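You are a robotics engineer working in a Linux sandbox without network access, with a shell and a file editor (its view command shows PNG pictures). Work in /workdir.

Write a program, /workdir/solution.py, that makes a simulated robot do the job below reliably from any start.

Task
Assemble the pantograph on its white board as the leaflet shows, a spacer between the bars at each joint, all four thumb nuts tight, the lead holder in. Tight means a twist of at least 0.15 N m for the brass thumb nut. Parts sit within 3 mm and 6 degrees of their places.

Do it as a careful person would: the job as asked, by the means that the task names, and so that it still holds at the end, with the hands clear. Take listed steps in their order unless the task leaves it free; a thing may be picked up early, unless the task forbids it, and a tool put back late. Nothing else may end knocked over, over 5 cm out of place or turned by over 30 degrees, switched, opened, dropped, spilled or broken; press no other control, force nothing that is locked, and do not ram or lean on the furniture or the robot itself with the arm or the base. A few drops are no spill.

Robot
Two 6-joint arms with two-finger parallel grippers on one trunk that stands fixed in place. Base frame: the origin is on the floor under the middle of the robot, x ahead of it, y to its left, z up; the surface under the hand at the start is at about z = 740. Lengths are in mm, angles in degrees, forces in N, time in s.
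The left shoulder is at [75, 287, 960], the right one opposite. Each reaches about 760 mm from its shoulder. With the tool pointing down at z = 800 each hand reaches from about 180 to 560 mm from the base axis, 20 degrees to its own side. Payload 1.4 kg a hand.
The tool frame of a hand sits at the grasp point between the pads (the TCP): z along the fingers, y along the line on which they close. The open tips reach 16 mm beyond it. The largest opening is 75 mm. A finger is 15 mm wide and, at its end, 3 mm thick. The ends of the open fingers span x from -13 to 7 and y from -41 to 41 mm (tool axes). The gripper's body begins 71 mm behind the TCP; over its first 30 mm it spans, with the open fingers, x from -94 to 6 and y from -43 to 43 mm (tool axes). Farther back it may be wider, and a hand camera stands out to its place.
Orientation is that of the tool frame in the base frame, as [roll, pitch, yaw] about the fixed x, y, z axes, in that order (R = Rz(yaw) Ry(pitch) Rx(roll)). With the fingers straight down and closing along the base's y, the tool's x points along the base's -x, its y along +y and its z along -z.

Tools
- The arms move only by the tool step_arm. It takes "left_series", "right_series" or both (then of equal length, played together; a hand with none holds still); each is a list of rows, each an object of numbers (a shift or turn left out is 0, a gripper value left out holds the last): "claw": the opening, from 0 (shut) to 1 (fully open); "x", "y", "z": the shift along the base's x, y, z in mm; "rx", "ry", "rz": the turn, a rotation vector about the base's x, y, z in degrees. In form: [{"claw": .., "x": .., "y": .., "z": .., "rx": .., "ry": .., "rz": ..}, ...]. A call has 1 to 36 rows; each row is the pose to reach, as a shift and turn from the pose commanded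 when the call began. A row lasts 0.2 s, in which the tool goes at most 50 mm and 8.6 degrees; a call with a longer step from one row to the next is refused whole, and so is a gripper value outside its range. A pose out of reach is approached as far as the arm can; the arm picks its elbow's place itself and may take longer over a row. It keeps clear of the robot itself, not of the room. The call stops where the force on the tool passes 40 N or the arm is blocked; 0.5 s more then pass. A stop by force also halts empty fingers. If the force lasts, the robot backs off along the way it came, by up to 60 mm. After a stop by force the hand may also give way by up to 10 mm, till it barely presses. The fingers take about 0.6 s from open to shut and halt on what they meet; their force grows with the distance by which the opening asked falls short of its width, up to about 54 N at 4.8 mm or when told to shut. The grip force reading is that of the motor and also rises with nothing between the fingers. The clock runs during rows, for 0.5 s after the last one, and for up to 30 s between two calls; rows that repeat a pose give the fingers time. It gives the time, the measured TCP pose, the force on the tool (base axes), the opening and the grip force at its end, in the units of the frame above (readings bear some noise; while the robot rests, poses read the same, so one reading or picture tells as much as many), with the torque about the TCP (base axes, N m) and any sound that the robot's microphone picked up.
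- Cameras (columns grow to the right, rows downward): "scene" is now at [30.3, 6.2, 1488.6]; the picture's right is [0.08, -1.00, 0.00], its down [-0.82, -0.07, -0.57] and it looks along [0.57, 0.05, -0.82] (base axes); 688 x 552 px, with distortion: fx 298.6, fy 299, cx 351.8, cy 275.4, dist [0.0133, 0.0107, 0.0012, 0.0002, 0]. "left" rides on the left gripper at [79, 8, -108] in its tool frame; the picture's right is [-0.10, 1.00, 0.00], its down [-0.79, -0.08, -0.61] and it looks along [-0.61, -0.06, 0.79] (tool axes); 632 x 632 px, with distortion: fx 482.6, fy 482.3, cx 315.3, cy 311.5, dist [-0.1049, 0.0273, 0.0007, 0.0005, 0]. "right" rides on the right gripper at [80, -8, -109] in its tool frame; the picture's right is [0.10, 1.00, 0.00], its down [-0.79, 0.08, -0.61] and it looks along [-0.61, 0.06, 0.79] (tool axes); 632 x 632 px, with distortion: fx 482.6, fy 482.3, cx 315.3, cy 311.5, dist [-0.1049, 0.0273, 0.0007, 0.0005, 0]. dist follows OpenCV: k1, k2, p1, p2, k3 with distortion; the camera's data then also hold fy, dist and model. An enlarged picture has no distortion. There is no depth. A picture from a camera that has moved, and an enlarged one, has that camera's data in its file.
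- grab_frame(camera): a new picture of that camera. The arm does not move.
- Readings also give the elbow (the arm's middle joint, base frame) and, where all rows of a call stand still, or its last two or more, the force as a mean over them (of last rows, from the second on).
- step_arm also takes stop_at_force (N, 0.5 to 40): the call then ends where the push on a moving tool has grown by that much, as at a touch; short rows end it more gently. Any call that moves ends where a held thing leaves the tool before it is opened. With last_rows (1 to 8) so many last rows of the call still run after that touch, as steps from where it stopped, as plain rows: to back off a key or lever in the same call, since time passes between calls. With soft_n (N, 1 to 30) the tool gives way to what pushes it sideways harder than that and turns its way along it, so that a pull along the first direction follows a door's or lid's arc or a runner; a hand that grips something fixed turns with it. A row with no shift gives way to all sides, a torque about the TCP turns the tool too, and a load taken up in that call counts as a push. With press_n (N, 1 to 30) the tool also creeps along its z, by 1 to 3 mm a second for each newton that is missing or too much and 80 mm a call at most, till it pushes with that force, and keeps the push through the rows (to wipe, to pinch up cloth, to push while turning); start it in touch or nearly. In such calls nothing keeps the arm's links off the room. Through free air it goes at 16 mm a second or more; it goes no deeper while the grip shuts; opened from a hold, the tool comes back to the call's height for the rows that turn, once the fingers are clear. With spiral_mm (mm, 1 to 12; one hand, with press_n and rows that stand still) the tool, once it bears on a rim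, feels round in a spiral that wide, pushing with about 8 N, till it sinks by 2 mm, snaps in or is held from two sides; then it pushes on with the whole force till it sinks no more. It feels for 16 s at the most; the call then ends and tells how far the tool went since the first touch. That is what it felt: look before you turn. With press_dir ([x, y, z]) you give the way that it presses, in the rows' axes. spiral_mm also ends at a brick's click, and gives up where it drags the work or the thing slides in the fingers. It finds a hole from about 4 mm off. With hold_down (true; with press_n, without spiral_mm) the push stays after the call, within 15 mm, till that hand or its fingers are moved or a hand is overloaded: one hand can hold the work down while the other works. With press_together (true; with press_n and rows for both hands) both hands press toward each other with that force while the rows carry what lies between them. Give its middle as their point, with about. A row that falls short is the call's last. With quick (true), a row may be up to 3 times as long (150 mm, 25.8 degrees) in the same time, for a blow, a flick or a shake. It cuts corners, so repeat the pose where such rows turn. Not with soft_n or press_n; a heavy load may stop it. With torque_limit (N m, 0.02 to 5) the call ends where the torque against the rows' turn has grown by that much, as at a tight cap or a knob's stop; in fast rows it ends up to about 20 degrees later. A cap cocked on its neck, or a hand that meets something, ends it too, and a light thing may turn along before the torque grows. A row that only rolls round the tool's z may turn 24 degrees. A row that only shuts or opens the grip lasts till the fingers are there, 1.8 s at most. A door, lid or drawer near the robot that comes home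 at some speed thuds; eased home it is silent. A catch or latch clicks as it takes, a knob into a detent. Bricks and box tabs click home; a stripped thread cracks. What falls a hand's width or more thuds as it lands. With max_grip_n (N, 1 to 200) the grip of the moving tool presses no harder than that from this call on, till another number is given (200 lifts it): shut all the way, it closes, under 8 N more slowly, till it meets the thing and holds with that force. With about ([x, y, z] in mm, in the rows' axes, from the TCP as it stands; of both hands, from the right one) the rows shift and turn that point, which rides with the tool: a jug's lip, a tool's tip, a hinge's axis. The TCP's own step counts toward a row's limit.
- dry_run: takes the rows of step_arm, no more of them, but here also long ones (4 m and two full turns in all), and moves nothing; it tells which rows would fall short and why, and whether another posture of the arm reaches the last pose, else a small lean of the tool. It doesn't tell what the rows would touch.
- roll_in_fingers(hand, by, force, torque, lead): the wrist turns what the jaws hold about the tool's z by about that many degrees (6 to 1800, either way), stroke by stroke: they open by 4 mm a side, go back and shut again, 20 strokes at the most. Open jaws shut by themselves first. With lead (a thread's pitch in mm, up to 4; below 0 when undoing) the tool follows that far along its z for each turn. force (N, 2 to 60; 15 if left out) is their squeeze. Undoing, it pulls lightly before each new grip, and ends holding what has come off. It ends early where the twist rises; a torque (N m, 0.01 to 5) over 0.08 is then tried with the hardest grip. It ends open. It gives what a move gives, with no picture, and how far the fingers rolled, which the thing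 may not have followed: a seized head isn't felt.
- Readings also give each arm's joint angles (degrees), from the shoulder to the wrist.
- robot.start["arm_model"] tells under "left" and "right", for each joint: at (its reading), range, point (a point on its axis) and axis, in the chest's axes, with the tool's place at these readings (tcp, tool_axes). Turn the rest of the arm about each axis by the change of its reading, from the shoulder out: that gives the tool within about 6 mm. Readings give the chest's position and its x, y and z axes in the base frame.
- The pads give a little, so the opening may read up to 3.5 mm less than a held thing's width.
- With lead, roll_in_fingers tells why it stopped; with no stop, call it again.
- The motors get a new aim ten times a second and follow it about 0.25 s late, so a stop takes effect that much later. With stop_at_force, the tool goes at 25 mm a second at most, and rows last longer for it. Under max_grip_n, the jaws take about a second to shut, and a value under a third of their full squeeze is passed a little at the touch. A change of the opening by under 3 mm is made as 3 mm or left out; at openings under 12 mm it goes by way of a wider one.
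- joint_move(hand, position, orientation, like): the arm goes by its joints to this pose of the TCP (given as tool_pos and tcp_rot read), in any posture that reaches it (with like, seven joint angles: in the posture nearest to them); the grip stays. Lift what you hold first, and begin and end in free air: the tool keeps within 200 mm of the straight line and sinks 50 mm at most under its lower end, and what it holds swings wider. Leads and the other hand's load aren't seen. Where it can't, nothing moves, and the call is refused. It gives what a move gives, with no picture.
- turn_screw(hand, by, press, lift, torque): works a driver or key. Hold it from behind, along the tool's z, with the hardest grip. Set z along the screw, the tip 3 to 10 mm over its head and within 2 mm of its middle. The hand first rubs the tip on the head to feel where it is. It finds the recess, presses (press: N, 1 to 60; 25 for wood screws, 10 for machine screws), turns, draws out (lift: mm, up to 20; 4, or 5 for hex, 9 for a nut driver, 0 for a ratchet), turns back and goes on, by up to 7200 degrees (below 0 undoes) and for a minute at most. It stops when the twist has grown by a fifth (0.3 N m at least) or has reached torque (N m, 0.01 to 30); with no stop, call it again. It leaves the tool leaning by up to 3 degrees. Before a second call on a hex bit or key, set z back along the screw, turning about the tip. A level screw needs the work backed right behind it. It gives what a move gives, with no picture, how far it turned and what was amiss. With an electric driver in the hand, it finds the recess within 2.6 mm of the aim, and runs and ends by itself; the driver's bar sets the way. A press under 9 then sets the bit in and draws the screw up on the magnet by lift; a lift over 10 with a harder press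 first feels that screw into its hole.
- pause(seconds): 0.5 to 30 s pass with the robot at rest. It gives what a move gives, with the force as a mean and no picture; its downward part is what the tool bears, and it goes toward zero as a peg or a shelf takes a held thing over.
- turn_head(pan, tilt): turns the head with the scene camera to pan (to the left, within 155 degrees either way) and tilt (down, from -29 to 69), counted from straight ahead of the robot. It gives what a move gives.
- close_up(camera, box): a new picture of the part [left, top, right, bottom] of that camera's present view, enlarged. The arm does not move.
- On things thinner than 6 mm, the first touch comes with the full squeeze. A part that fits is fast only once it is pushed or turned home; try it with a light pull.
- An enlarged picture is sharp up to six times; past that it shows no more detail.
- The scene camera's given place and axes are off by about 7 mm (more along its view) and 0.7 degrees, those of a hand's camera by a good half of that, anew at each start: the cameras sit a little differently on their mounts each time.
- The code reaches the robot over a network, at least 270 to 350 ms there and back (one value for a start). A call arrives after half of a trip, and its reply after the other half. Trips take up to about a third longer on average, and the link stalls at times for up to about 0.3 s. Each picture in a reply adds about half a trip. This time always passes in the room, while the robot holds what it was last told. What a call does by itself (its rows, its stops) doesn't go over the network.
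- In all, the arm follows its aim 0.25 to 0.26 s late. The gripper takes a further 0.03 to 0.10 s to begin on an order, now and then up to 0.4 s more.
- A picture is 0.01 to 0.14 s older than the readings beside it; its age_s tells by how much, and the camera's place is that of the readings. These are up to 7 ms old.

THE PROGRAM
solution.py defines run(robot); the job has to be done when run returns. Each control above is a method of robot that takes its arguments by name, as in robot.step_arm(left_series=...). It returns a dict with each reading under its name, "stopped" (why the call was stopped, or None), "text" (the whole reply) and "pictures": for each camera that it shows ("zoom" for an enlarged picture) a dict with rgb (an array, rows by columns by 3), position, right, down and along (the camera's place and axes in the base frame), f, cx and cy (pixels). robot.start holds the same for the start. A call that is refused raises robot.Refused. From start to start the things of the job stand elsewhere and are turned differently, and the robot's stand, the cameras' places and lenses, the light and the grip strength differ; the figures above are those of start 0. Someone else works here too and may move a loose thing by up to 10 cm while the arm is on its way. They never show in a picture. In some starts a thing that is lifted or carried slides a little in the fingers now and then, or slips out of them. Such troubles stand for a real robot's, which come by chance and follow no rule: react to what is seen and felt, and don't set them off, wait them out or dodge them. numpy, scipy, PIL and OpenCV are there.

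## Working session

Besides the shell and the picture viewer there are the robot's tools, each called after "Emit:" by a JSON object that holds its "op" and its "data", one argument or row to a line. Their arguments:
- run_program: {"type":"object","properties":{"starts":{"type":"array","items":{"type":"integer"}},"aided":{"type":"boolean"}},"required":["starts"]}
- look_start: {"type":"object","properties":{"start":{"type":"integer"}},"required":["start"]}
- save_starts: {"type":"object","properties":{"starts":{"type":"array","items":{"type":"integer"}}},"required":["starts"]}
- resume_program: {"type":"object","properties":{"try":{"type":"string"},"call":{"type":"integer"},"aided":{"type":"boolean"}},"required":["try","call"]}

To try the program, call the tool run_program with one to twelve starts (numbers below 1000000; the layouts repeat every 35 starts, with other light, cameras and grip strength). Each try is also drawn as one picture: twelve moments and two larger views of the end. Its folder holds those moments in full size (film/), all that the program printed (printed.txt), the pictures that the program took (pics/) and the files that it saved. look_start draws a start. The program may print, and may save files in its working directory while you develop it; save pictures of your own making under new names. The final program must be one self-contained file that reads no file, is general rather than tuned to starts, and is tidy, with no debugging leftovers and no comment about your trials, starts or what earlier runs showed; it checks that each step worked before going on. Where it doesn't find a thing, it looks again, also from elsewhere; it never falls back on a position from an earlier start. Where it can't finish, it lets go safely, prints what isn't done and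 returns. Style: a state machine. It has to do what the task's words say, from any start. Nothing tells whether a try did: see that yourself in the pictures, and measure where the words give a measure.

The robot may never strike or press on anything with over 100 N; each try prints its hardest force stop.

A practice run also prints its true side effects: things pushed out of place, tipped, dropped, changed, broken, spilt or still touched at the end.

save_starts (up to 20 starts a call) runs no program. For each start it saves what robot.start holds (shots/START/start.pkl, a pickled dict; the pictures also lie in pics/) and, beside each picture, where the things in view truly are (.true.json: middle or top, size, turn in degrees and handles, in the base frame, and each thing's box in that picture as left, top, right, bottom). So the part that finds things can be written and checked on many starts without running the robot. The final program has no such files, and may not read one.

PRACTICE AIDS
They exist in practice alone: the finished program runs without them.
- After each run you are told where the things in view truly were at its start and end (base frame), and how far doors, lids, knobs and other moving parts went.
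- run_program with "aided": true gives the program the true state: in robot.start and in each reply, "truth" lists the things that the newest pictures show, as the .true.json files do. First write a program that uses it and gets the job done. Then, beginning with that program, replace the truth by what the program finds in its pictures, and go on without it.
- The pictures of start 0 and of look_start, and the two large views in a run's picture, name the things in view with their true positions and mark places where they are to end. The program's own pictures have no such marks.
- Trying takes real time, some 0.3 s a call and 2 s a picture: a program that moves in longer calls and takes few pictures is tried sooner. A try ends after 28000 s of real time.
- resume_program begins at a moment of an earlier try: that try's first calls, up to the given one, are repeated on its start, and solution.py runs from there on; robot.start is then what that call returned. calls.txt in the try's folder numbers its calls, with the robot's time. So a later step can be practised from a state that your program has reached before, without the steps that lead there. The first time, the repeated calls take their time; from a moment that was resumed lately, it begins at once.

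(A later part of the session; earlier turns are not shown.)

```bash
cd /workdir; cat src/job.py
```

```text
# ---------------------------------------------------------------- the job

RUNNING_TORQUE, TIGHT_TORQUE = 0.1, 0.2
BRISK, SLOW = 1.7, 0.25


class State(Enum):
    SURVEY = auto()
    CALIBRATE = auto()
    CHOOSE = auto()
    SEEK = auto()
    FETCH = auto()
    CARRY = auto()
    LAY_DOWN = auto()
    INSERT = auto()
    CHECK = auto()
    RUN_DOWN = auto()
    TIGHTEN = auto()
    RECOVER = auto()
    FINISH = auto()
    DONE = auto()


class Job:
    """The state machine. Each state is the method of its name, which returns the next state."""

    PATIENCE, HOVER = 14, 3.0
    NUDGES = ((0, 0), (0, 0), (1.2, 0), (-1.2, 0), (0, 1), (0, -1), (2.3, 0), (-2.3, 0), (1.2, 1), (-1.2, -1), (1.2, -1), (-1.2, 1))

    def __init__(self, robot):
        self.robot, self.scene, self.arms = robot, Scene(robot), [Arm(robot, hand) for hand in SIDE]
        self.state, self.arm, self.troubles = State.SURVEY, self.arms[0], 0
        self.route = self.grasp = self.origin = self.destination = self.nut = self.stroke = None

    def run(self):
        while self.state is not State.DONE:
            checkpoint(self)  # DEV
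            try:
                self.state = getattr(self, self.state.name.lower())()
            except (Trouble, self.robot.Refused) as trouble:
                print(f"{self.state.name.lower()}: {trouble}")
                log("TROUBLE", self.state.name, trouble)  # DEV
                self.troubles += 1
                self.state = State.RECOVER if self.troubles < self.PATIENCE + 3 else State.DONE
        for goal in self.open_goals():
            print(f"not done: {goal.name}")

    def open_goals(self):
        done = [part.goal for part in self.scene.parts if part.kind is not NUT or part.tight]
        return [goal for goal in GOALS if goal not in done]

    def use(self, arm):
        """Makes room for an arm, or for the head's view."""
        for other in self.arms:
            if other is not arm:
                other.park(self.scene.skyline())
        self.arm = arm or self.arm

    def clear(self):
        """Lifts the hand in use over everything."""
        self.arm.travel(self.arm.target, self.scene.skyline())

    def let_go(self):
        self.arm.load = None
        self.arm.grip(self.grasp.width + PLAY)

    # The states.

    def survey(self):
        self.use(None)
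        if self.scene.board is None:
            self.robot.turn_head(pan=(0, 8, -8)[self.troubles % 3], tilt=(56, 50)[self.troubles % 2])
        self.scene.survey()
        return State.CHOOSE if all(arm.samples for arm in self.arms) else State.CALIBRATE

    def calibrate(self):
        for arm in self.arms:
            self.use(arm)
            calibrate(self.scene, arm)
        self.use(None)
        if norm(difference(self.scene.find_board(self.scene.overview()), self.scene.board)) > 2:
            self.arm.samples = []
            raise Trouble("the board has been moved")
        return State.CHOOSE

    def choose(self):
        """Picks a part for the leaflet's present step, putting off those that are hard to get at."""
        scene, goals = self.scene, self.open_goals()
        if not goals:
            return State.FINISH
        if any(part.goal in goals for part in scene.parts):
            return State.RUN_DOWN
        step = next(step for step in STEPS if goals[0] in step)
        for daring, goal in itertools.product((False, True), [goal for goal in step if goal in goals]):
            routes = [Route(scene, self.arms, part, goal, daring) for part in scene.loose(goal.kind) if part.pose is not None]
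            for self.route in sorted(routes, key=lambda route: route.pick(search=False)[0] + route.part.failures):
                if np.isfinite(self.route.pick()[0]):
                    return State.FETCH
        return State.SEEK

    def seek(self):
        """Looks from the hands at parts that seem out of reach, and over the table for those that the head does not see."""
        scene, kind = self.scene, self.open_goals()[0].kind
        middle, missing = np.mean([T[:3, 3] for T in scene.mats.values()], 0), len(scene.missing())
        for part in scene.loose(kind):
            if part.pose is not None:
                view, part.pose = self.look_at(part.centre), None
                scene.discover([view], self.arm.hand, kind)
        for y, x in itertools.product((-300, -120, -470, 60, 240, 420), (90, -70)):
            if len(scene.missing()) >= missing and any(part.kind is kind for part in scene.missing()):
                scene.discover([self.look_at(middle + [x, y, 0])], self.arm.hand, kind)
        if len(scene.missing()) >= missing:
            raise Trouble(f"no {kind.name} is to be found that can be taken to its place")
        return State.CHOOSE

    def look_at(self, point):
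        """A picture of a point from the nearer hand, from a side that changes with each trouble."""
        arm, steps = min(self.arms, key=lambda arm: norm(point - ARM_BASE[arm.hand])), np.arange(20)
        bearing = arm.bearing(point) + 25 * ((self.troubles + 1) % 3 - 1)
        trials = flat(*point, bearing) @ pose(tool_rot(0, 2.0 * steps), stack(-50 - 8 * steps, 0, 130))
        self.use(arm)
        arm.travel(trials[(arm.margin(trials) > 5).argmax()], self.scene.skyline(), FULL_OPENING)
        view = arm.look()
        self.scene.note_grey(arm.hand, view)
        overlay(view, self.scene.bodies())  # DEV
        return view

    def fetch(self):
        scene, route, part = self.scene, self.route, self.route.part
        cost, arm, self.grasp = route.pick()
        log("FETCH", route.goal.name, arm.hand, "cost", cost, "at", part.centre, "lean", 180 - tilt(self.grasp.at(part.pose)), "width", self.grasp.width, "skew", self.grasp.skew, "slack", route.slack, "roll", self.grasp.at(part.pose)[2, 1])  # DEV
        if np.isinf(cost):
            return State.CHOOSE
        self.use(arm)
        arm.travel(self.grasp.at(part.pose), scene.skyline(), self.grasp.width + PLAY)
        seen = sight_loose(scene, arm, part)
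        if seen is None or (norm(difference(seen, part.pose).reshape(2, 3)) > [7, 12]).any():
            return self.lost(part, seen)
        tool = self.grasp.at(seen)
        if not route.allows(arm, raised(tool, part.centre[2] - apply(seen, part.kind.centre)[2]), self.grasp.width):
            return self.lost(part, seen)
        arm.move(raised(tool, arm.target[2, 3] - tool[2, 3]))
        arm.settle(tool, 1.3)
        if route.relief.clearance(self.grasp.at(part.pose), *gripper_points(self.grasp.width)[2]) < 2.0 and part.kind.size[2] < 5:
            arm.lift(-3.5, 10.0)
            arm.lift(arm.pose[2, 3] - arm.target[2, 3] + 1.0)
        self.origin = arm.target
        arm.grip(0.0)
        log("gripped", arm.gap, difference(arm.pose, tool))  # DEV
        if not max(self.grasp.width - 4.5, 1.5) < arm.gap < self.grasp.width + 3.5:
            part.failures += 1
            self.let_go()
            raise Trouble(f"the fingers missed the {part.kind.name}")
        slip = apply(inv(tool), arm.pose[:3, 3]) * [1, 0, 1]
        arm.load, part.pose = Body(part.kind.shape, pose(p=-slip) @ inv(self.grasp.tool)), None
        self.clear()
        sight_load(arm, part.kind)
        return State.CARRY

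    def lost(self, part, seen):
        """Deals with a part that is not as it was thought to lie."""
        scene, arm = self.scene, self.arm
        part.failures += 1
        scene.doubted.append(part.body)
        part.pose = seen
        if seen is None:
            arm.travel(raised(arm.target, 60), scene.skyline(), FULL_OPENING)
            scene.discover([arm.look()], arm.hand, part.kind)
        if part.pose is None or part.failures > 5:
            raise Trouble(f"the {part.kind.name} is not where it was")
        return State.CHOOSE

    def carry(self):
        """Takes the part over the place that suits the way it is held, and chooses anew if it has slid on the way."""
        arm = self.arm
        for _ in range(3):
            self.destination, is_goal = self.route.place(arm, self.grasp.width)
            log("CARRY", is_goal, apply(self.destination, self.route.part.kind.centre), "lean", 180 - tilt(self.destination @ inv(arm.load.pose)))  # DEV
            arm.travel(self.destination @ inv(arm.load.pose), self.scene.skyline())
            if not sight_load(arm, self.route.part.kind):
                break
        return State.INSERT if is_goal else State.LAY_DOWN

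    def lay_down(self):
        arm, tool = self.arm, self.destination @ inv(self.arm.load.pose)
        arm.move(raised(tool, arm.target[2, 3] - tool[2, 3]))
        arm.move(raised(tool, 6.0))
        arm.lift(-9.0, 15.0)
        arm.relax()
        self.let_go()
        self.route.part.pose = self.destination
        self.clear()
        return State.FETCH

    def insert(self):
        """Lowers the part onto its seat; where it meets something, it backs off, looks and tries beside."""
        scene, arm, goal, part = self.scene, self.arm, self.route.goal, self.route.part
        place, edge = raised(inv(scene.board) @ self.destination, -goal.drop), goal.depth
        with contextlib.suppress(Dropped):
            for nudge in self.NUDGES:
                edge = self.sink(self.line_up(place, nudge, edge), edge)
                if edge is None:
                    break
                sight_load(arm, goal.kind)
            else:
                part.failures += 1
                raise Trouble(f"the {goal.kind.name} does not go in")
            arm.lift(-goal.press, 15.0)
            log("  pressed", difference(arm.carried.pose, scene.board @ place), status(arm))  # DEV
            arm.relax()
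        self.let_go()
        part.pose, part.goal = raised(scene.board @ goal.seat, goal.drop * (goal.kind is NUT)), goal
        self.clear()
        return State.CHECK

    def line_up(self, place, nudge, edge):
        """Holds the part just above an edge, by what the camera shows. Returns the seat's pose as last seen."""
        arm, goal = self.arm, self.route.goal
        leeway = 2.5 if edge < goal.depth - 3 else np.inf
        for look in range(6):
            seat = sight_board(self.scene, arm) @ place
            wanted = shifted(seat, turn(2, arm.bearing(seat[:3, 3])) @ [*nudge, edge + self.HOVER])
            miss = apply(arm.carried.pose, goal.kind.ends) - apply(wanted, goal.kind.ends)
            log("  line", nudge, edge, miss.round(1).tolist(), difference(arm.carried.pose, wanted)[3:])  # DEV
            if norm(miss[:, :2]).max() < 0.6 + 0.1 * look and np.abs(miss[:, 2]).max() < 1.5:
                break
            change = difference(wanted, arm.carried.pose) * min(1.0, leeway / norm(miss).max()) * (0.85 if look else 1.0)
            arm.approach(displaced(arm.target @ arm.load.pose, change) @ inv(arm.load.pose))
        return seat

    def sink(self, seat, edge):
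        """Lowers the part past an edge in steps. Returns the height at which it meets something, or None."""
        arm, goal, height = self.arm, self.route.goal, edge + self.HOVER
        for lower in np.linspace(edge, goal.drop, math.ceil((edge - goal.drop) / 8) + 1)[1:]:
            arm.lift(lower - height, 15.0)
            if goal.kind.long:
                sight_load(arm, goal.kind)
            reached, height = (apply(arm.carried.pose, goal.kind.ends) - apply(seat, goal.kind.ends))[:, 2].max(), lower
            log("  step", lower, "over", reached - lower, "off", difference(arm.carried.pose, seat), status(arm))  # DEV
            if reached > lower + 3.2:
                arm.lift(reached + self.HOVER - lower)
                return min(reached, goal.depth)
        return None

    def check(self):
        """Makes sure that the part just let go sits in its place."""
        scene, arm, part = self.scene, self.arm, self.route.part
        for attempt in range(2):
            if attempt:
                arm.travel(raised(arm.target, 30), scene.skyline(), FULL_OPENING)
            board = sight_board(scene, arm) if attempt else scene.board
            seen = sight_mounted(scene, arm, part)
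            seen = None if seen is None else scene.board @ inv(board) @ seen
            if seen is not None and part.fits(seen):
                self.troubles = 0
                return State.CHOOSE
        part.goal, part.pose = None, seen
        part.failures += 1
        raise Trouble(f"the {part.kind.name} does not sit in its place")

    def run_down(self):
        """Turns a nut down its stud in long, brisk strokes till it binds."""
        scene, self.nut = self.scene, next(part for part in self.scene.parts if part.kind is NUT and part.goal and not part.tight)
        arm, self.stroke = plan_strokes(scene, self.arms, self.nut, self.arm)
        log("TIGHTEN", self.nut.goal.name, arm.hand, len(self.stroke), 180 - tilt(self.stroke[0]))  # DEV
        middle = self.stroke[len(self.stroke) // 2]
        self.use(arm)
        arm.travel(self.nut.pose @ middle, scene.skyline(), NUT_WIDTH + PLAY)
        sight_board(scene, arm)
        arm.move(self.nut.pose @ middle)
        while not self.twist_nut(0, len(self.stroke), RUNNING_TORQUE, BRISK if self.nut.turned < 4.9 * 360 else 1.0):
            pass
        return State.TIGHTEN

    def tighten(self):
        """Twists the nut in short, slow strokes till it has held the full torque twice running."""
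        nut, first, held, begun = self.nut, max(len(self.stroke) // 2 - 4, 0), 0, self.nut.turned
        while held < 2:
            before = nut.turned
            if before > begun + 120:
                self.reach_back(len(self.stroke) // 2, None)
                return State.RUN_DOWN
            stopped = self.twist_nut(first, first + 9, TIGHT_TORQUE, SLOW)
            held = held + 1 if stopped and (nut.turned - before < 20 or not held) else 0
        self.reach_back(len(self.stroke) // 2, None)
        nut.pose = self.scene.board @ nut.goal.seat
        self.clear()
        seen = sight_mounted(self.scene, self.arm, nut)
        if seen is None or not nut.fits(seen):
            raise Trouble("the nut binds above its seat")
        nut.tight, self.troubles = True, 0
        return State.CHOOSE

    def reach_back(self, index, gap):
        """Lets the nut go, turns the hand round it to a pose of the stroke and goes to an opening there."""
        arm, tools = self.arm, self.nut.pose @ self.stroke
        at = norm(difference(tools, arm.pose)[:, 3:]).argmin()
        here = pose(arm.pose[:3, :3], tools[at, :3, 3])
        path = np.r_[here[None], tools[np.linspace(at, index, abs(at - index) + 1).round().astype(int)]]
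        opened = [here, *eased(path, arm.paces(path) / BRISK), path[-1]]
        arm.play([here, *opened, path[-1]], [None, *[NUT_WIDTH + PLAY - 2] * len(opened), gap], quick=True)

    def twist_nut(self, first, last, torque, haste):
        """Turns the nut through a part of the stroke, bearing down on it. Tells whether that met the torque."""
        arm, nut = self.arm, self.nut
        if nut.turned > 360 * (nut.goal.drop + 3):
            nut.turned -= 360
            raise Trouble("the nut turns without binding")
        self.reach_back(first, 0.0)
        if abs(arm.gap - NUT_WIDTH + 1.5) > 3:
            raise Trouble("the fingers missed the nut")
        start, path = arm.pose, raised(nut.pose, -5.0) @ self.stroke[first:last]
        stopped = arm.play([path[0], *eased(path, arm.paces(path) / haste)], torque_limit=torque, quick=haste > 1)
        nut.turned += (20 - heading((arm.pose @ inv(start))[:3, 0])) % 360 - 20
        nut.pose = raised(self.scene.board @ nut.goal.seat, max(nut.goal.drop - nut.turned / 360, 0.0))
        log("  stroke", nut.turned, stopped, status(arm), difference(arm.pose, arm.target))  # DEV
        return stopped

    def recover(self):
        """Frees the hand, putting back what it still holds, and then looks at the scene anew."""
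        arm = self.arm
        if arm.load and arm.gap > 1.5:
            self.clear()
            arm.travel(self.origin, self.scene.skyline())
            arm.move(self.origin, 40.0)
        if arm.load:
            self.let_go()
        elif arm.gap < NUT_WIDTH + 3 and not arm.parked:
            arm.relax()
            arm.grip(arm.gap + PLAY)
        return State.SURVEY if self.troubles < self.PATIENCE else State.FINISH

    def finish(self):
        self.use(None)
        return State.DONE


def run(robot):
    robot = spy(robot)  # DEV
    return resume(robot).run()  # DEV
    Job(robot).run()
```

```bash
cd /workdir; cat src/harness.py
```

```text
import pickle as _pickle
import glob as _glob
import traceback as _traceback
import time as _time


class Spy:
    """Dev only: counts calls, keeps a log, saves and loads checkpoints."""
    def __init__(self, robot):
        self._robot, self.calls, self.start, self.Refused = robot, RESUME[1] if RESUME else 0, robot.start, robot.Refused
        self.troubles = 0
        self.file, self.raw = open("log.txt", "a"), open("raw.txt", "a")
        self.now, self.last_truth, self.reply, self.t0 = robot.start.get("time_s", 0), [], robot.start, _time.time()

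    def __getattr__(self, name):
        if name.startswith("__"):
        method = getattr(self._robot, name)
        def call(**k):
            self.calls += 1
            reply = method(**k)
            self.now = reply.get("time_s", self.now)
            if name in ("grab_frame", "close_up"):
                self.last_truth = reply.get("truth", [])
            else:
                self.reply = reply
            plain = ("time_s", "chest", "head pan") + tuple(h + k for h in ("left", "right") for k in (
                "_tool_pos", "_tcp_rot", "_wrist_force", "_mean force", "_ft_torque", "_finger_gap", "_grip_force", "_joint angles", "_elbow", " joints allow"))
            odd = [l for l in reply["text"].split("\n") if l.strip() and not l.startswith(plain + ("stops so far",)) and "torque grew" not in l] if name not in ("grab_frame", "close_up") else []
            if odd:
                log("TEXT", name, odd)
            hands = [h for h in ("left", "right") if h + "_series" in k or k.get("hand") == h]
            print(self.calls, self.now, name, {q: (len(v) if q.endswith("series") else v) for q, v in k.items()},
                  *[reply.get(h + q) for h in hands for q in ("_tool_pos", "_tcp_rot", "_wrist_force", "_ft_torque", "_finger_gap", "_grip_force")], file=self.raw, flush=True)
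            return reply
        return call


def log(*a):
    np.set_printoptions(suppress=True, linewidth=250, precision=1)
    a = [round(float(v), 2) if isinstance(v, (float, np.floating)) else v for v in a]
    print(f"[{SPY.calls} {SPY.now:.0f}s]", *a, file=SPY.file, flush=True)


def status(arm):
    return "F" + str(SPY.reply.get(arm.hand + "_wrist_force")) + " T" + str(SPY.reply.get(arm.hand + "_ft_torque")) + f" gap {arm.gap}"


def versus(T, kind):
    """The estimate minus the truth, both relative to the board."""
    try:
        skin = kind.shape.skin
        centre = apply(T, (skin.min(0) + skin.max(0)) / 2)
        board = [t for t in SPY.last_truth if t["name"] == "pantograph board"]
        if board:
            SPY.board = flat(*board[0]["centre"][:2], BOARD_TOP, board[0]["yaw"] + 90)
        things = [t for t in SPY.last_truth if t["name"].split()[-1] == kind.name.split()[-1]]
        if not things:
            return ""
        centre = apply(SPY.board @ inv(SPY.job.scene.board), centre)
        t = min(things, key=lambda t: norm(centre - t["centre"]))
        return f"truth {t['centre']} tilt {t['tilt']} yaw {t['yaw']} d {(centre - t['centre']).round(1)} mytilt {tilt(T):.1f}"
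    except Exception as e:
        return ""


def _names():
    named = {id(v): k for k, v in globals().items() if isinstance(v, (Shape, Kind)) or isinstance(v, type) and v.__module__ == Spy.__module__}
    named.update({id(g): f"GOALS[{i}]" for i, g in enumerate(GOALS)})
    named.update({id(v.shape): f"{k}.shape" for k, v in globals().items() if isinstance(v, Kind)})
    named.update({id(s): f"State.{s.name}" for s in State})
    return named


def checkpoint(job):
    SPY.job = job
    log("==", job.state.name, f"real {_time.time() - SPY.t0:.0f} cpu {_time.process_time():.0f}")
    named = _names()
    class P(_pickle.Pickler):
        def persistent_id(self, o):
            if isinstance(o, Spy):
                return "SPY"
            if id(o) in named:
                return named[id(o)]
            if isinstance(o, Relief):
                return "None"
            if isinstance(o, np.ndarray) and o.ndim == 3 and o.shape[0] > 400 and o.shape[1] > 400:
                return f"np.zeros({o.shape}, np.uint8)"
    with open(f"state_{SPY.calls:04d}_{job.state.name}.pkl", "wb") as f:
        P(f).dump(job)
    SPY.troubles += job.state is State.RECOVER
    if job.state.name == STOP or SPY.troubles > 7 or _time.time() - SPY.t0 > 8400:
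        raise Enough()


class Enough(Exception):
    pass


def load_state(path):
    class U(_pickle.Unpickler):
        def persistent_load(self, key):
            return eval(key)
    job = U(open(path, "rb")).load()
    if job.route is not None:
        job.route.relief = job.scene.relief(job.route.part)
    return job


class Runner:
    def __init__(self, job):
        self.job = job

    def run(self):
        try:
            self.job.run()
        except Enough:
            log("STOPPED")
        except Exception:
            log("CRASH", _traceback.format_exc())
            raise
        log("END", [g.name for g in self.job.open_goals()])
        if not self.job.open_goals() and norm(self.job.scene.board[:2, 3] - [485, 139]) < 12:
            ladder(self.job)


def ladder(job):
    job.nut = nut = [p for p in job.scene.parts if p.kind is NUT and "tracer" in p.goal.name][0]
    arm, job.stroke = plan_strokes(job.scene, job.arms, nut, job.arm)
    middle = job.stroke[len(job.stroke) // 2]
    job.use(arm)
    arm.travel(nut.pose @ middle, job.scene.skyline(), NUT_WIDTH + PLAY)
    sight_board(job.scene, arm)
    arm.move(nut.pose @ middle)
    first = max(len(job.stroke) // 2 - 4, 0)
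    for limit in (0.25, 0.3, 0.35, 0.4, 0.5, 0.7):
        log("LADDER", limit)
        job.twist_nut(first, first + 9, limit, SLOW)
    job.reach_back(len(job.stroke) // 2, None)
    job.clear()


def resume(robot):
    if not RESUME:
        return Runner(Job(robot))
    job = load_state(sorted(_glob.glob(f"/workdir/runs/{RESUME[0]}/state_{RESUME[1]:04d}_{RESUME[2]}*.pkl"))[0])
    if RESUME[3:]:
        globals()["job"] = job
        SPY.job = job
        try:
            exec(open(RESUME[3]).read() if RESUME[3].endswith(".py") else RESUME[3], globals())
        except Exception:
            log("CRASH", _traceback.format_exc())
            job.state = State.DONE
    return Runner(job)


def spy(robot):
    global SPY
    SPY = Spy(robot)
    import os
    log({k: v for k, v in os.environ.items() if "THREAD" in k}, cv2.getNumThreads())
    return SPY


def overlay(view, things, covers=(), name=""):
    img = ((view.rgb / 255.) ** 0.8 * 255).astype(np.uint8)
    for u in view.project(visible_edges(view, things, covers)[0]):
        cv2.circle(img, (int(u[0] * 16), int(u[1] * 16)), 12, (255, 0, 255), -1, cv2.LINE_AA, 4)
    cv2.imwrite(f"ov_{SPY.calls:04d}{name}.jpg", img[..., ::-1], [cv2.IMWRITE_JPEG_QUALITY, 80])
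```

```bash
cd /workdir/runs; for s in 72 93 96 91 95 81 87 83 84 97 70 86; do echo "--- $s"; grep -E "TROUBLE|CRASH|END|STOPPED" 025_start$s/log.txt | cut -c1-200; done
```

```text
--- 72
[270 576s] TROUBLE FETCH the spacer is not to be seen between the fingers
[656 1657s] END []
--- 93
[700 1767s] END []
--- 96
[366 722s] TROUBLE FETCH the part slipped out of the fingers
[426 820s] TROUBLE RUN_DOWN the board is not where it was
[464 977s] TROUBLE RUN_DOWN the board is not where it was
[486 1044s] TROUBLE RUN_DOWN the board is not where it was
[731 1780s] END []
--- 91
[352 691s] TROUBLE FETCH the part slipped out of the fingers
[529 1100s] TROUBLE CARRY the part slipped out of the fingers
[734 1748s] END []
--- 95
[296 628s] TROUBLE FETCH the spacer is not to be seen between the fingers
[333 696s] TROUBLE FETCH the fingers missed the spacer
[795 1965s] END []
--- 81
[152 424s] TROUBLE FETCH the black pivot is not where it was
[162 452s] TROUBLE FETCH the black pivot is not where it was
[172 493s] TROUBLE FETCH the black pivot is not where it was
[838 2198s] END []
--- 87
[698 1669s] END []
--- 83
[50 161s] TROUBLE CALIBRATE the right arm was stopped: stopped in row 7 (right hand): the force on the tool passed its limit at 40 N (the readings are from after the stop); the commanded pose is now t
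[83 232s] TROUBLE CHECK the green pencil socket does not sit in its place
[436 904s] TROUBLE SEEK no spacer is to be found that can be taken to its place
[446 925s] TROUBLE FETCH the spacer is not where it was
[458 951s] TROUBLE FETCH the spacer is not where it was
[472 982s] TROUBLE SEEK no spacer is to be found that can be taken to its place
[480 1004s] TROUBLE SEEK no spacer is to be found that can be taken to its place
[488 1022s] TROUBLE SEEK no spacer is to be found that can be taken to its place
[488 1022s] STOPPED
[488 1022s] END ['spacer on the tracer joint', 'short pale bar from left to tracer', 'long blue bar from top to pencil', 'thumb nut on the top joint', 'thumb nut on the left joint', 'thumb nut on the 
--- 84
[176 424s] TROUBLE FETCH the black pivot is not where it was
[196 567s] TROUBLE SEEK no black pivot is to be found that can be taken to its place
[212 621s] TROUBLE FETCH the black pivot is not where it was
[225 682s] TROUBLE FETCH the part slipped out of the fingers
[239 727s] TROUBLE SEEK no black pivot is to be found that can be taken to its place
[247 753s] TROUBLE SEEK no black pivot is to be found that can be taken to its place
[257 785s] TROUBLE SEEK no black pivot is to be found that can be taken to its place
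[269 841s] TROUBLE SEEK no black pivot is to be found that can be taken to its place
[269 841s] STOPPED
[269 841s] END ['black pivot in the right pocket', 'long brown bar from anchor to top', 'short pale bar from tracer to right', 'spacer on the top joint', 'spacer on the left joint', 'spacer on the rig
--- 97
[84 224s] TROUBLE FETCH the fingers missed the red tracer pivot
[255 573s] TROUBLE FETCH the black pivot is not to be seen between the fingers
[258 579s] TROUBLE RECOVER the right arm was stopped: stopped in row 3 (right hand): the force on the tool passed its limit at 40 N (the readings are from after the stop); the commanded pose is now th
[260 583s] TROUBLE RECOVER the right arm was stopped: stopped in row 3 (right hand): the force on the tool passed its limit at 40 N (the readings are from after the stop); the commanded pose is now th
[262 589s] TROUBLE RECOVER the right arm was stopped: stopped in row 9 (right hand): the force on the tool passed its limit at 40 N (the readings are from after the stop); the commanded pose is now th
[285 651s] TROUBLE FETCH the black pivot is not to be seen between the fingers
[299 688s] TROUBLE FETCH the black pivot is not where it was
[311 746s] TROUBLE FETCH the black pivot is not where it was
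[311 746s] STOPPED
[311 746s] END ['black pivot in the right pocket', 'long brown bar from anchor to top', 'short pale bar from tracer to right', 'spacer on the top joint', 'spacer on the left joint', 'spacer on the rig
--- 70
[243 553s] TROUBLE SEEK no black pivot is to be found that can be taken to its place
[253 598s] TROUBLE FETCH the black pivot is not where it was
[271 690s] TROUBLE SEEK no black pivot is to be found that can be taken to its place
[287 753s] TROUBLE FETCH the black pivot is not where it was
[292 760s] TROUBLE SURVEY a mat is not to be seen
[296 760s] TROUBLE SURVEY a mat is not to be seen
[300 760s] TROUBLE SURVEY a mat is not to be seen
[304 760s] TROUBLE SURVEY a mat is not to be seen
[304 760s] STOPPED
[304 760s] END ['black pivot in the right pocket', 'long brown bar from anchor to top', 'short pale bar from tracer to right', 'spacer on the top joint', 'spacer on the left joint', 'spacer on the rig
--- 86
[245 486s] TROUBLE INSERT the black pivot does not go in
[292 593s] TROUBLE FETCH the right arm was stopped: stopped in row 3 (right hand): the force on the tool passed its limit at 40 N (the readings are from after the stop); the commanded pose is now the 
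[304 622s] TROUBLE FETCH the black pivot is not where it was
[305 625s] TROUBLE SURVEY the right arm was stopped: stopped in row 4 (right hand): the force on the tool passed its limit at 40 N (the readings are from after the stop); the commanded pose is now the
[494 970s] TROUBLE FETCH the fingers missed the spacer
[509 996s] TROUBLE FETCH the fingers missed the spacer
[760 1622s] TROUBLE RUN_DOWN the left arm was stopped: stopped in row 4 (left hand): the force on the tool passed its limit at 41 N (the readings are from after the stop); the commanded pose is now th
[788 1723s] TROUBLE RUN_DOWN the board is not where it was
[788 1723s] STOPPED
[788 1723s] END ['thumb nut on the left joint', 'thumb nut on the right joint', 'thumb nut on the tracer joint', 'lead holder in the socket']
```

```bash
cd /workdir/runs; grep -v "^\[.*\]   line\|^\[.*\]   step\|settle" 025_start70/log.txt | cut -c1-230 | sed -n '20,260p'
```

```text
[8 9s]   seen spacer 0.82 [ 519.4 -302.   760. ] 0.06 -0.0 False
[8 9s]   seen spacer 0.82 [ 520.  -136.9  760. ] 0.05 -0.03 False
[8 9s]   seen spacer 0.82 [ 519.9 -191.9  760. ] 0.03 -0.04 False
[8 9s]   seen spacer 0.81 [ 519.6 -247.   760. ] 0.05 0.01 False
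[8 9s] == CALIBRATE real 144 cpu 40
[13 55s] left mount [ 0.4 -2.3 -3.9  0.1 -0.1  0.2] 0.81 300
[15 58s] left sight [ -9.9  -4.  -10.    1.2   2.9  -4.4] [0.5 0.5 0.4 0.2 0.2 0.1] 0.87 548
[17 63s] left sight [ 4.8 -0.2  0.7  0.2  0.1  0.1] [0.5 0.4 0.4 0.2 0.2 0.2] 0.92 616
[19 70s] left sight [ 3.   0.4  0.4 -0.1  0.1  0.2] [0.6 0.5 0.4 0.3 0.4 0.2] 0.95 359
[21 74s] left sight [-0.6 -2.1  0.4  0.1 -0.  -0.4] [0.5 0.4 0.6 0.2 0.3 0.1] 0.95 741
[23 78s] left sight [-1.4 -1.   1.1  0.1 -0.2 -0. ] [0.4 0.5 0.7 0.3 0.2 0.1] 0.96 726
[25 83s] left sight [ 0.7  1.  -0.8 -0.  -0.   0. ] [0.3 0.3 0.4 0.2 0.2 0.1] 0.95 659
[27 87s] left sight [-0.1 -1.7  0.7  0.2 -0.2 -0.1] [0.5 0.4 0.4 0.2 0.3 0.1] 0.93 588
[29 95s] left sight [-0.2  1.6  0.   0.1  0.1  0.2] [0.4 0.4 0.3 0.3 0.2 0.2] 0.9 466
[29 95s] left error [  2.2 -11.9  -3.6   0.2  -1.5   0.2  -0.1   0.8  -0.8   3.1  -0.9  -4.5   0.    0.1   0.1   0.3   0.1   0.    0.8  -0.7   0.4   0.2  -0.1   0.1] {'scene': array([148., 144., 142.]), 'left': array([143., 137., 
[35 113s] right mount [ 3.1 -0.4 -4.8 -0.1  0.   0. ] 0.95 300
[37 116s] right sight [-15.   -3.2   0.4   2.6  -2.3  -2.4] [0.7 0.6 0.3 0.2 0.2 0.1] 0.86 606
[39 120s] right sight [-0.1 -1.6  0.9 -0.2 -0.6 -0.3] [0.5 0.6 0.8 0.2 0.2 0.2] 0.9 682
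[41 126s] right sight [ 0.9 -0.5  0.2  0.3  0.2 -0.1] [0.6 0.3 0.4 0.1 0.2 0.1] 0.88 621
[43 130s] right sight [-1.2  1.4  0.6 -0.1 -0.2  0.1] [0.3 0.3 0.4 0.1 0.2 0.1] 0.87 916
[45 135s] right sight [-3.6 -1.4 -0.5 -0.1  0.1  0.2] [0.4 0.3 0.5 0.2 0.2 0.1] 0.92 724
[47 139s] right sight [-1.5  0.3  0.5 -0.  -0.1  0. ] [0.5 0.3 0.6 0.1 0.2 0.1] 0.85 1026
[49 143s] right sight [-1.2  0.6  0.6  0.1  0.1  0. ] [0.5 0.4 0.5 0.2 0.2 0.2] 0.88 750
[51 151s] right sight [ 1.4 -0.9  0.   0.1  0.1 -0.1] [0.5 0.4 0.7 0.3 0.2 0.2] 0.95 556
[51 151s] right error [-27.5 -12.3  -3.1   0.4  -1.6  -0.1  -0.1   0.2   0.1  -3.6   0.3   2.4   0.    0.    0.1   0.2   0.3   0.   -0.7   0.6   0.    0.    0.2  -0. ] {'scene': array([148., 144., 142.]), 'left': array([143., 137.
[54 159s] board 0.91 959 [-1.1 -1.2 -0.  -0.   0.  -0. ]
[54 159s] == CHOOSE real 416 cpu 66
[54 159s] == FETCH real 421 cpu 68
[54 159s] FETCH green pencil socket in the pencil pocket right cost 1.24 at [ 645.4 -308.5  763. ] lean 35.16 width 14 skew 0 slack 0.0 roll -0.0
[56 169s] loose green pencil socket [-1.7  0.4 -0.2  0.1  0.  -2. ] 0.79 296 truth [654.0, -296.0, 769.0] tilt 0 yaw -69.0 d [1.4 1.5 0.3] mytilt 0.1
[60 177s] gripped 12.6 [-0.3 -0.4  0.6 -0.2  0.  -0.2]
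[62 178s] load green pencil socket [ 0.3  0.2  0.7 -0.4 -0.2  0. ] 0.81 418 truth [653.0, -297.0, 821.0] tilt 1 yaw -70.0 d [ 1.7  2.1 -0.6] mytilt 0.2
[62 178s] == CARRY real 444 cpu 70
[62 178s] CARRY True [463.2 -33.7 764. ] lean 34.81
[64 184s] load green pencil socket [-0.1 -0.   0.4 -0.2 -0.3 -0.1] 0.93 419 truth [475.0, -22.0, 825.0] tilt 1 yaw -5.0 d [-3.  -0.5 -1.6] mytilt 0.4
[64 184s] == INSERT real 454 cpu 71
[65 184s] board [-3.4 -1.6 -0.6 -0.   0.1  0.2] 0.84 723
[67 190s] board [ 1.1 -1.  -0.7 -0.   0.1 -0.2] 0.86 577
[69 193s] board [ 0.  -0.1 -0.7 -0.   0.1 -0. ] 0.81 578
[72 197s] load green pencil socket [ 0.2 -0.1 -0.1 -0.   0.1 -0.1] 0.91 419 truth [471.0, -24.0, 778.0] tilt 1 yaw -5.0 d [ 0.4  1.7 -1.6] mytilt 0.3
[73 197s] board [-0.2  0.8 -0.4 -0.   0.   0.1] 0.86 567
[75 202s] board [ 0.1 -0.9 -0.8 -0.   0.1 -0. ] 0.82 584
[77 205s] board [ 0.1  0.2 -0.6 -0.   0.1 -0. ] 0.83 584
[79 209s] board [ 0.1 -0.1 -0.7 -0.   0.1 -0. ] 0.83 569
[81 212s] board [-0.  -0.2 -0.8 -0.1  0.1  0. ] 0.83 575
[83 217s]   pressed [-0.4  2.5 -0.6  0.3  0.2  0.1] F[-0.2, -0.4, 2.2] T[-0.02, 0.03, -0.05] gap 12.6
[86 221s] == CHECK real 535 cpu 80
[87 221s] mounted green pencil socket [-0.2  0.2 -0.3 -0.1 -0.1  0. ] 0.72 403 truth [471.0, -22.0, 770.0] tilt 0 yaw -5.0 d [ 0.4 -0.   0.2] mytilt 0.2
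[87 221s] == CHOOSE real 539 cpu 81
[87 221s] == FETCH real 551 cpu 84
[87 221s] FETCH red tracer pivot in the tracer pocket right cost 1.13 at [ 622.8 -252.3  758. ] lean 35.08 width 6 skew 0 slack 0.0 roll 0.0
[89 229s] loose red tracer pivot [-2.4 -1.3 -0.7  0.1  0.   4. ] 0.78 360 truth [631.0, -240.0, 772.0] tilt 0 yaw -93.0 d [ 2.7  2.5 -0.2] mytilt 0.1
[92 235s] gripped 4.2 [-0.5 -0.6  0.9  0.2  0.1 -0.2]
[94 237s] load red tracer pivot [-0.1 -0.   0.6 -0.1 -0.   0. ] 0.7 311 truth [632.0, -241.0, 826.0] tilt 0 yaw -93.0 d [ 3.1  3.2 -0.7] mytilt 0.4
[94 237s] == CARRY real 573 cpu 86
[94 237s] CARRY True [473.   84.8 759. ] lean 34.99
[96 242s] load red tracer pivot [-0.6  0.2  0.9 -0.1 -0.1  0. ] 0.64 308 truth [480.0, 100.0, 830.0] tilt 1 yaw -96.0 d [ 2.5  0.8 -0.9] mytilt 0.4
[96 242s] == INSERT real 583 cpu 87
[97 242s] board [ 0.9  0.3 -0.1 -0.1  0.  -0.1] 0.83 692
[99 247s] board [ 0.6  0.3 -0.  -0.1 -0.   0.1] 0.78 636
[101 250s] board [ 0.4 -0.3 -0.  -0.1 -0.  -0. ] 0.78 624
[104 255s] load red tracer pivot [ 0.8 -0.2 -0.9  0.1  0.1 -0.1] 0.58 312 truth [482.0, 99.0, 779.0] tilt 0 yaw -96.0 d [ 0.4  0.  -0.3] mytilt 0.3
[105 255s] board [ 0.3  0.6  0.5 -0.  -0.1  0. ] 0.79 622
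[107 259s] board [-0.3 -0.3  0.1 -0.1 -0.  -0. ] 0.81 629
[109 262s] board [ 0.1  0.  -0.1 -0.1 -0.  -0. ] 0.77 637
[111 266s] board [-0.4  0.2 -0.3 -0.1 -0.   0. ] 0.81 587
[113 270s]   pressed [ 0.3  0.8 -0.4 -0.1  0.1 -0. ] F[-2.2, -2.1, 2.4] T[-0.01, 0.02, -0.02] gap 4.2
[116 274s] == CHECK real 648 cpu 94
[117 274s] mounted red tracer pivot [ 0.8 -0.6 -0.  -0.3  0.1  0.1] 0.6 346 truth [483.0, 100.0, 773.0] tilt 0 yaw -95.0 d [ 0.1 -1.3  0.5] mytilt 0.3
[117 274s] == CHOOSE real 650 cpu 95
[117 274s] == FETCH real 678 cpu 105
[117 274s] FETCH black pivot in the top pocket right cost 12.38 at [ 634.5 -385.1  750. ] lean 40.07 width 20 skew 0 slack 0.0 roll -0.0
[119 292s] loose black pivot [ 3.8 -1.  -1.9  0.  -0.1 -0.2] 0.98 298 truth [652.0, -384.0, 750.0] tilt 90 yaw 115.0 d [ 8.8  2.1 -1.9] mytilt 89.9
[123 299s] gripped 18.9 [ 1.6  0.2 -0.1 -0.  -0.4  0. ]
[125 301s] load black pivot [-4.2  0.3  2.4  0.2 -1.6  0. ] 0.97 132 truth [648.0, -384.0, 812.0] tilt 90 yaw -152.0 d [14.2 -0.8  0.3] mytilt 88.5
[125 301s] == CARRY real 714 cpu 107
[125 301s] CARRY False [376.1  68.1 750. ] lean 38.4
[127 310s] load black pivot [-0.2  0.1  0.3 -0.  -0.   0. ] 0.9 133 truth [388.0, 88.0, 811.0] tilt 92 yaw -107.0 d [-3.3  8.1 -1.1] mytilt 90.5
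[127 310s] == LAY_DOWN real 735 cpu 109
[133 321s] == FETCH real 753 cpu 109
[133 321s] FETCH black pivot in the top pocket left cost 6.82 at [376.1  68.1 750. ] lean 10.0 width 20 skew 0 slack 0.0 roll 0.0
[136 334s] loose black pivot [ 2.3 -3.2 -1.9 -0.  -0.   0.1] 0.7 381 truth [387.0, 92.0, 750.0] tilt 90 yaw -92.0 d [-1.   4.8 -1.9] mytilt 90.0
[139 340s] gripped 19.2 [ 0.7 -0.3  0.9  0.   0.  -0.2]
[141 342s] load black pivot [ 0.1  0.2 -0.1 -0.  -0.1 -0. ] 0.86 263 truth [390.0, 92.0, 814.0] tilt 90 yaw 17.0 d [-1.7  4.5 -0.7] mytilt 90.0
[141 342s] == CARRY real 784 cpu 110
[141 342s] CARRY False [474.2 169.5 766. ] lean 9.9
[143 349s] load black pivot [-0.  -0.1  0.  -0.  -0.   0.1] 0.72 266 truth [470.0, 168.0, 816.0] tilt 90 yaw 157.0 d [ 0.   7.1 -1.3] mytilt 90.0
[143 349s] == LAY_DOWN real 796 cpu 111
[149 359s] == FETCH real 814 cpu 111
[149 359s] FETCH black pivot in the top pocket left cost 2.62 at [474.2 169.5 766. ] lean 42.0 width 6 skew 0 slack 0.0 roll 0.0
[151 366s] loose black pivot [ 1.3 -3.  -1.  -0.   0.  -0.4] 0.73 265 truth [471.0, 169.0, 766.0] tilt 90 yaw 43.0 d [ 0.9  4.9 -1. ] mytilt 90.0
[157 375s] gripped 4.2 [ 1.2  0.4  2.4  0.5 -0.9 -0.3]
[159 377s] load black pivot [-0.7  0.1  0.9 -0.1 -0.   0. ] 0.82 240 truth [469.0, 165.0, 819.0] tilt 88 yaw -145.0 d [ 2.1  5.5 -0.3] mytilt 89.0
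[159 377s] == CARRY real 847 cpu 113
[159 377s] CARRY True [653.6  67.6 759. ] lean 47.96
[161 384s] load black pivot [-0.1 -0.1  0.2 -0.  -0.1  0. ] 0.8 239 truth [658.0, 79.0, 830.0] tilt 0 yaw -6.0 d [ 1.8  5.6 -2. ] mytilt 0.5
[161 384s] == INSERT real 861 cpu 113
[162 384s] board [-2.   5.6 -0.2  0.   0.  -0.8] 0.99 651
[164 389s] board [-0.2 -2.4 -0.4  0.   0.  -0.5] 0.99 544
[166 392s] board [-0.2 -0.7 -0.3  0.   0.  -0.1] 0.98 554
[168 394s] board [ 0.2  0.3 -0.5  0.   0.  -0.1] 1.0 555
[170 398s]   pressed [ 1.7 -0.2  0.3 -0.1 -0.5 -0.1] F[-0.5, 1.2, 1.1] T[0.0, -0.01, 0.04] gap 4.2
[173 402s] == CHECK real 897 cpu 115
[174 402s] mounted black pivot [ 0.6  1.4 -0.  -0.3  0.2 -0.3] 0.72 325 truth [660.0, 83.0, 773.0] tilt 0 yaw -6.0 d [1.3 2.3 0.5] mytilt 0.3
[174 402s] == CHOOSE real 899 cpu 115
[174 402s] == FETCH real 902 cpu 117
[174 402s] FETCH black pivot in the left pocket right cost 4.56 at [ 538.3 -345.2  758. ] lean 10.04 width 6 skew 0 slack 0.0 roll -0.0
[177 416s] loose black pivot [-2.   0.4 -0.4  0.1 -0.  -3.1] 0.67 448 truth [547.0, -333.0, 772.0] tilt 0 yaw 102.0 d [ 6.6 -0.3  0.1] mytilt 0.0
[180 422s] gripped 4.2 [1.  0.4 0.9 0.  0.  0. ]
[182 423s] load black pivot [-0.7  0.3  0.3  0.  -0.2  0. ] 0.72 293 truth [546.0, -332.0, 828.0] tilt 0 yaw 101.0 d [ 7.1 -0.4 -0. ] mytilt 0.1
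[182 423s] == CARRY real 933 cpu 119
[182 423s] CARRY False [378.1  -7.4 749. ] lean 9.81
[184 429s] load black pivot [-0.1  0.1  0.3  0.  -0.1  0. ] 0.85 293 truth [388.0, 5.0, 828.0] tilt 0 yaw 143.0 d [ 0.3 -4.8 -0.1] mytilt 0.1
[184 429s] == LAY_DOWN real 944 cpu 120
[190 440s] == FETCH real 962 cpu 120
[190 440s] FETCH black pivot in the left pocket left cost 0.37 at [378.1  -7.4 749. ] lean 20.0 width 6 skew 0 slack 0.0 roll 0.0
[193 452s] loose black pivot [ 6.4 -5.3  0.3  0.  -0.  -5.8] 0.18 448 truth [361.0, -24.0, 750.0] tilt 90 yaw 143.0 d [34.2 19.8 13.8] mytilt 0.0
[195 455s]   seen black pivot 0.79 [360.6 -24.6 750. ] 90.04 -127.91 False
[195 455s] == CHOOSE real 987 cpu 122
[195 455s] == FETCH real 990 cpu 125
[195 455s] FETCH black pivot in the left pocket left cost 7.65 at [360.6 -24.6 750. ] lean 10.04 width 20 skew 0 slack 0.0 roll -0.0
[197 464s] loose black pivot [ 0.1  0.3 -1.9 -0.   0.   0.7] 0.82 381 truth [361.0, -24.0, 750.0] tilt 90 yaw 143.0 d [ 2.2 -3.9 -2. ] mytilt 90.0
[202 472s] gripped 18.9 [ 0.2 -0.3  0.5 -0.1 -0.1  0.2]
[204 474s] load black pivot [-1.2  0.1 -0.6  0.   0.1  0.1] 0.79 242 truth [361.0, -24.0, 815.0] tilt 90 yaw 143.0 d [ 1.8 -3.7 -0.9] mytilt 89.8
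[204 474s] == CARRY real 1017 cpu 126
[204 474s] CARRY False [474.2 169.5 766. ] lean 10.05
[206 479s] load black pivot [-0.  -0.1  0.1  0.  -0.   0.1] 0.71 242 truth [471.0, 171.0, 816.0] tilt 90 yaw 132.0 d [-0.6 -0.6 -1.2] mytilt 89.8
[206 479s] == LAY_DOWN real 1030 cpu 127
[212 490s] == FETCH real 1050 cpu 127
[212 490s] FETCH black pivot in the left pocket left cost 2.83 at [474.2 169.5 766. ] lean 42.0 width 6 skew 0 slack 0.0 roll 0.0
[214 496s] loose black pivot [ 1.1 -0.8  0.2  0.   0.  -0.5] 0.64 297 truth [470.0, 171.0, 766.0] tilt 90 yaw 132.0 d [ 1.9 -1.9  0.2] mytilt 90.0
[219 504s] gripped 4.2 [ 1.1 -0.2  1.4  0.3 -0.5  0. ]
[221 506s] load black pivot [-1.3  0.2  1.3 -0.   0.   0.2] 0.81 241 truth [470.0, 170.0, 822.0] tilt 90 yaw 132.0 d [ 1.9 -1.9  0.9] mytilt 90.1
[221 506s] == CARRY real 1086 cpu 128
[221 506s] CARRY True [569.6 141.8 759. ] lean 48.01
[223 512s] load black pivot [-0.3 -0.1  0.5  0.   0.   0.1] 0.86 241 truth [574.0, 153.0, 829.0] tilt 1 yaw -98.0 d [ 4.   1.5 -0.4] mytilt 0.6
[223 512s] == INSERT real 1103 cpu 128
[224 512s] board [ 1.6  1.8 -0.1  0.   0.   0.5] 0.97 516
[226 516s] board [ 0.1 -2.6 -0.3 -0.   0.  -0. ] 0.99 505
[228 520s] board [-0.4 -0.4 -0.3  0.   0.  -0.1] 0.97 552
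[230 522s] board [ 0.1  0.1 -0.5 -0.   0.  -0.1] 0.93 549
[232 527s]   pressed [ 1.8 -0.1 -1.3  0.1 -0.8 -0.2] F[-3.2, 1.6, 3.2] T[0.02, 0.06, -0.01] gap 4.2
[235 530s] == CHECK real 1151 cpu 131
[236 530s] mounted black pivot [ 0.6  2.4  0.2 -0.2  0.1 -0.1] 0.69 324 truth [578.0, 153.0, 773.0] tilt 0 yaw -96.0 d [0.2 3.3 0.7] mytilt 0.2
[236 530s] == CHOOSE real 1155 cpu 131
[236 530s] == FETCH real 1157 cpu 132
[236 530s] FETCH black pivot in the right pocket right cost 6.14 at [ 694.2 -117.6  758. ] lean 48.08 width 20 skew 24 slack 3.0 roll -0.0
[239 546s] loose black pivot [-2.6 -2.4 -2.1 -0.  -0.  -4. ] 0.36 446 truth [702.0, -105.0, 772.0] tilt 0 yaw -12.0 d [-0.7 -0.1 -1.6] mytilt 0.1
[241 548s]   seen black pivot 0.84 [ 713.6 -112.7  755.5] 0.05 77.08 False
[241 548s]   seen black pivot 0.48 [ 573.1 -114.5  764.2] 74.89 -164.43 False
[241 548s] == CHOOSE real 1193 cpu 135
[241 548s] == SEEK real 1194 cpu 135
[243 553s]   seen black pivot 0.83 [ 708.4 -112.5  749. ] 0.01 -13.37 False
[243 553s] TROUBLE SEEK no black pivot is to be found that can be taken to its place
[243 553s] == RECOVER real 1204 cpu 135
[243 553s] == SURVEY real 1204 cpu 135
[246 560s] board 0.87 1156 [-1.  -1.2 -0.   0.   0.  -0. ]
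[249 560s]   seen black pivot 0.88 [ 689.6 -117.6  758. ] 0.07 78.55 False
[249 560s] == CHOOSE real 1228 cpu 139
[249 560s] == FETCH real 1255 cpu 161
[249 560s] FETCH black pivot in the right pocket right cost 20.51 at [ 708.4 -112.5  749. ] lean 58.0 width 6 skew 0 slack 0.0 roll 0.0
[251 595s] loose black pivot [-4.  -3.   2.3 -0.  -0.   2.2] 0.47 344 truth [698.0, -105.0, 772.0] tilt 0 yaw -11.0 d [16.5  3.7 -6.2] mytilt 0.0
[253 598s] TROUBLE FETCH the black pivot is not where it was
[253 598s] == RECOVER real 1291 cpu 162
[253 598s] == SURVEY real 1291 cpu 162
[256 605s] board 0.87 1156 [-1.  -1.2 -0.   0.   0.  -0. ]
[259 605s]   seen black pivot 0.88 [ 689.6 -117.6  758. ] 0.13 78.37 False
[259 605s] == CHOOSE real 1316 cpu 165
[259 605s] == SEEK real 1316 cpu 165
[261 616s]   seen black pivot 0.43 [522.1 -72.5 766. ] 90.0 -9.4 False
[261 616s]   seen black pivot 0.41 [ 512.6 -290.6  769. ] 30.22 130.57 False
[261 616s]   seen black pivot 0.41 [627.9 -90.7 758.7] 66.58 -176.2 False
[261 616s]   seen black pivot 0.37 [ 619.  -230.1  780.7] 70.86 0.9 False
[261 616s]   seen black pivot 0.35 [ 750.8 -279.8  749. ] 0.01 70.35 False
[261 616s]   seen black pivot 0.34 [ 509.6 -238.4  769.4] 26.36 163.65 False
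[261 616s]   seen black pivot 0.34 [ 614.4 -189.   759. ] 90.0 -16.98 False
[263 633s]   seen black pivot 0.41 [ 484.4 -198.3  764. ] 90.0 7.82 False
[263 633s]   seen black pivot 0.39 [ 504.1 -213.1  759. ] 89.97 -98.32 False
[263 633s]   seen black pivot 0.37 [569.6 -81.5 760.3] 57.86 -164.88 False
[263 633s]   seen black pivot 0.33 [ 424.4 -291.   768.4] 25.46 158.96 False
[263 633s]   seen black pivot 0.33 [ 502.4 -244.5  767.6] 24.76 169.9 False
[263 633s]   seen black pivot 0.3 [528.1 -79.9 759.1] 41.94 -32.4 False
[263 633s]   seen black pivot 0.28 [481.5 -69.1 758.5] 89.98 -7.45 False
[265 649s]   seen black pivot 0.5 [ 687.3 -116.1  759. ] 89.99 60.28 False
[265 649s]   seen black pivot 0.48 [ 672.4 -108.5  764.8] 53.9 -153.29 False
[265 649s]   seen black pivot 0.41 [708.4 177.6 756.6] 62.51 134.12 False
[265 649s]   seen black pivot 0.4 [698.5  71.1 755.1] 31.26 -1.41 False
[265 649s]   seen black pivot 0.36 [622.9 -85.6 751.5] 0.13 -6.07 False
[265 649s]   seen black pivot 0.33 [712.6 -72.5 750. ] 90.04 86.37 False
[265 649s]   seen black pivot 0.32 [691.8  35.1 756.7] 69.88 116.22 False
[267 665s]   seen black pivot 0.43 [ 500.1 -126.8  762.4] 42.48 -176.42 False
[267 665s]   seen black pivot 0.4 [ 498.5 -182.9  762.4] 40.99 164.35 False
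[267 665s]   seen black pivot 0.39 [438.7 -35.6 782.1] 59.4 -7.88 False
[267 665s]   seen black pivot 0.36 [460.5  80.4 778.5] 0.02 -5.88 False
[267 665s]   seen black pivot 0.36 [410.   -6.1 764. ] 76.94 88.49 False
[267 665s]   seen black pivot 0.32 [ 424.7 -127.6  769.3] 27.61 171.47 False
[267 665s]   seen black pivot 0.31 [407.6 -30.8 761.7] 69.14 90.38 False
[269 682s]   seen black pivot 0.56 [ 751.2 -232.5  750. ] 90.08 98.2 False
[269 682s]   seen black pivot 0.54 [ 627.6 -263.8  781.4] 57.07 6.31 False
[269 682s] == CHOOSE real 1468 cpu 224
[269 682s] == SEEK real 1469 cpu 224
[271 690s]   seen black pivot 0.87 [ 690.7 -117.9  758. ] 0.07 80.88 False
[271 690s] TROUBLE SEEK no black pivot is to be found that can be taken to its place
[271 690s] == RECOVER real 1479 cpu 225
[271 690s] == SURVEY real 1479 cpu 225
[274 697s] board 0.87 1156 [-1.  -1.2 -0.   0.   0.  -0. ]
[277 697s] == CHOOSE real 1502 cpu 229
[277 697s] == FETCH real 1502 cpu 229
[277 697s] FETCH black pivot in the right pocket right cost 4.39 at [ 690.7 -117.9  758. ] lean 48.04 width 6 skew 0 slack 0.0 roll -0.0
[279 711s] loose black pivot [  8.  -10.2   0.3   0.    0.    0.9] 0.25 447 truth [698.0, -105.0, 772.0] tilt 0 yaw -11.0 d [11.  -8.8  0.7] mytilt 0.1
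[281 713s]   seen black pivot 0.75 [ 713.6 -108.2  751.6] 0.14 76.78 False
[281 713s] == CHOOSE real 1521 cpu 232
[281 713s] == FETCH real 1524 cpu 234
[281 713s] FETCH black pivot in the right pocket right cost 17.9 at [ 713.6 -108.2  751.6] lean 57.88 width 6 skew 0 slack 0.0 roll -0.0
[283 720s] loose black pivot [-3.5 -4.3  1.7  0.1  0.  -6.3] 0.63 375 truth [698.0, -105.0, 772.0] tilt 0 yaw -11.0 d [22.2  6.9 -4.2] mytilt 0.2
[283 720s] == CHOOSE real 1534 cpu 234
[283 720s] == FETCH real 1581 cpu 262
[283 720s] FETCH black pivot in the right pocket right cost 12.76 at [ 710.1 -112.4  753.3] lean 57.85 width 6 skew 8 slack 3.0 roll 0.0
[285 750s] loose black pivot [ 6.4 -1.   1.1  0.   0.   2. ] 0.2 366 truth [698.0, -105.0, 772.0] tilt 0 yaw -11.0 d [28.6  6.  -3.1] mytilt 0.2
[287 753s] TROUBLE FETCH the black pivot is not where it was
[287 753s] == RECOVER real 1615 cpu 262
[287 753s] == SURVEY real 1615 cpu 262
[290 760s] board 0.87 1156 [-1.  -1.2 -0.   0.   0.  -0.1]
[292 760s] TROUBLE SURVEY a mat is not to be seen
[292 760s] == RECOVER real 1641 cpu 264
[292 760s] == SURVEY real 1641 cpu 264
[294 760s] board 0.86 1156 [-1.  -1.2 -0.   0.   0.  -0.1]
[296 760s] TROUBLE SURVEY a mat is not to be seen
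[296 760s] == RECOVER real 1653 cpu 266
[296 760s] == SURVEY real 1653 cpu 266
[298 760s] board 0.87 1156 [-1.  -1.2 -0.   0.   0.  -0.1]
[300 760s] TROUBLE SURVEY a mat is not to be seen
[300 760s] == RECOVER real 1663 cpu 267
[300 760s] == SURVEY real 1663 cpu 267
[302 760s] board 0.87 1156 [-1.  -1.2 -0.   0.   0.  -0.1]
[304 760s] TROUBLE SURVEY a mat is not to be seen
[304 760s] == RECOVER real 1674 cpu 268
[304 760s] STOPPED
[304 760s] END ['black pivot in the right pocket', 'long brown bar from anchor to top', 'short pale bar from tracer to right', 'spacer on the top joint', 'spacer on the left joint', 'spacer on the right joint', 'spacer on the trac
```

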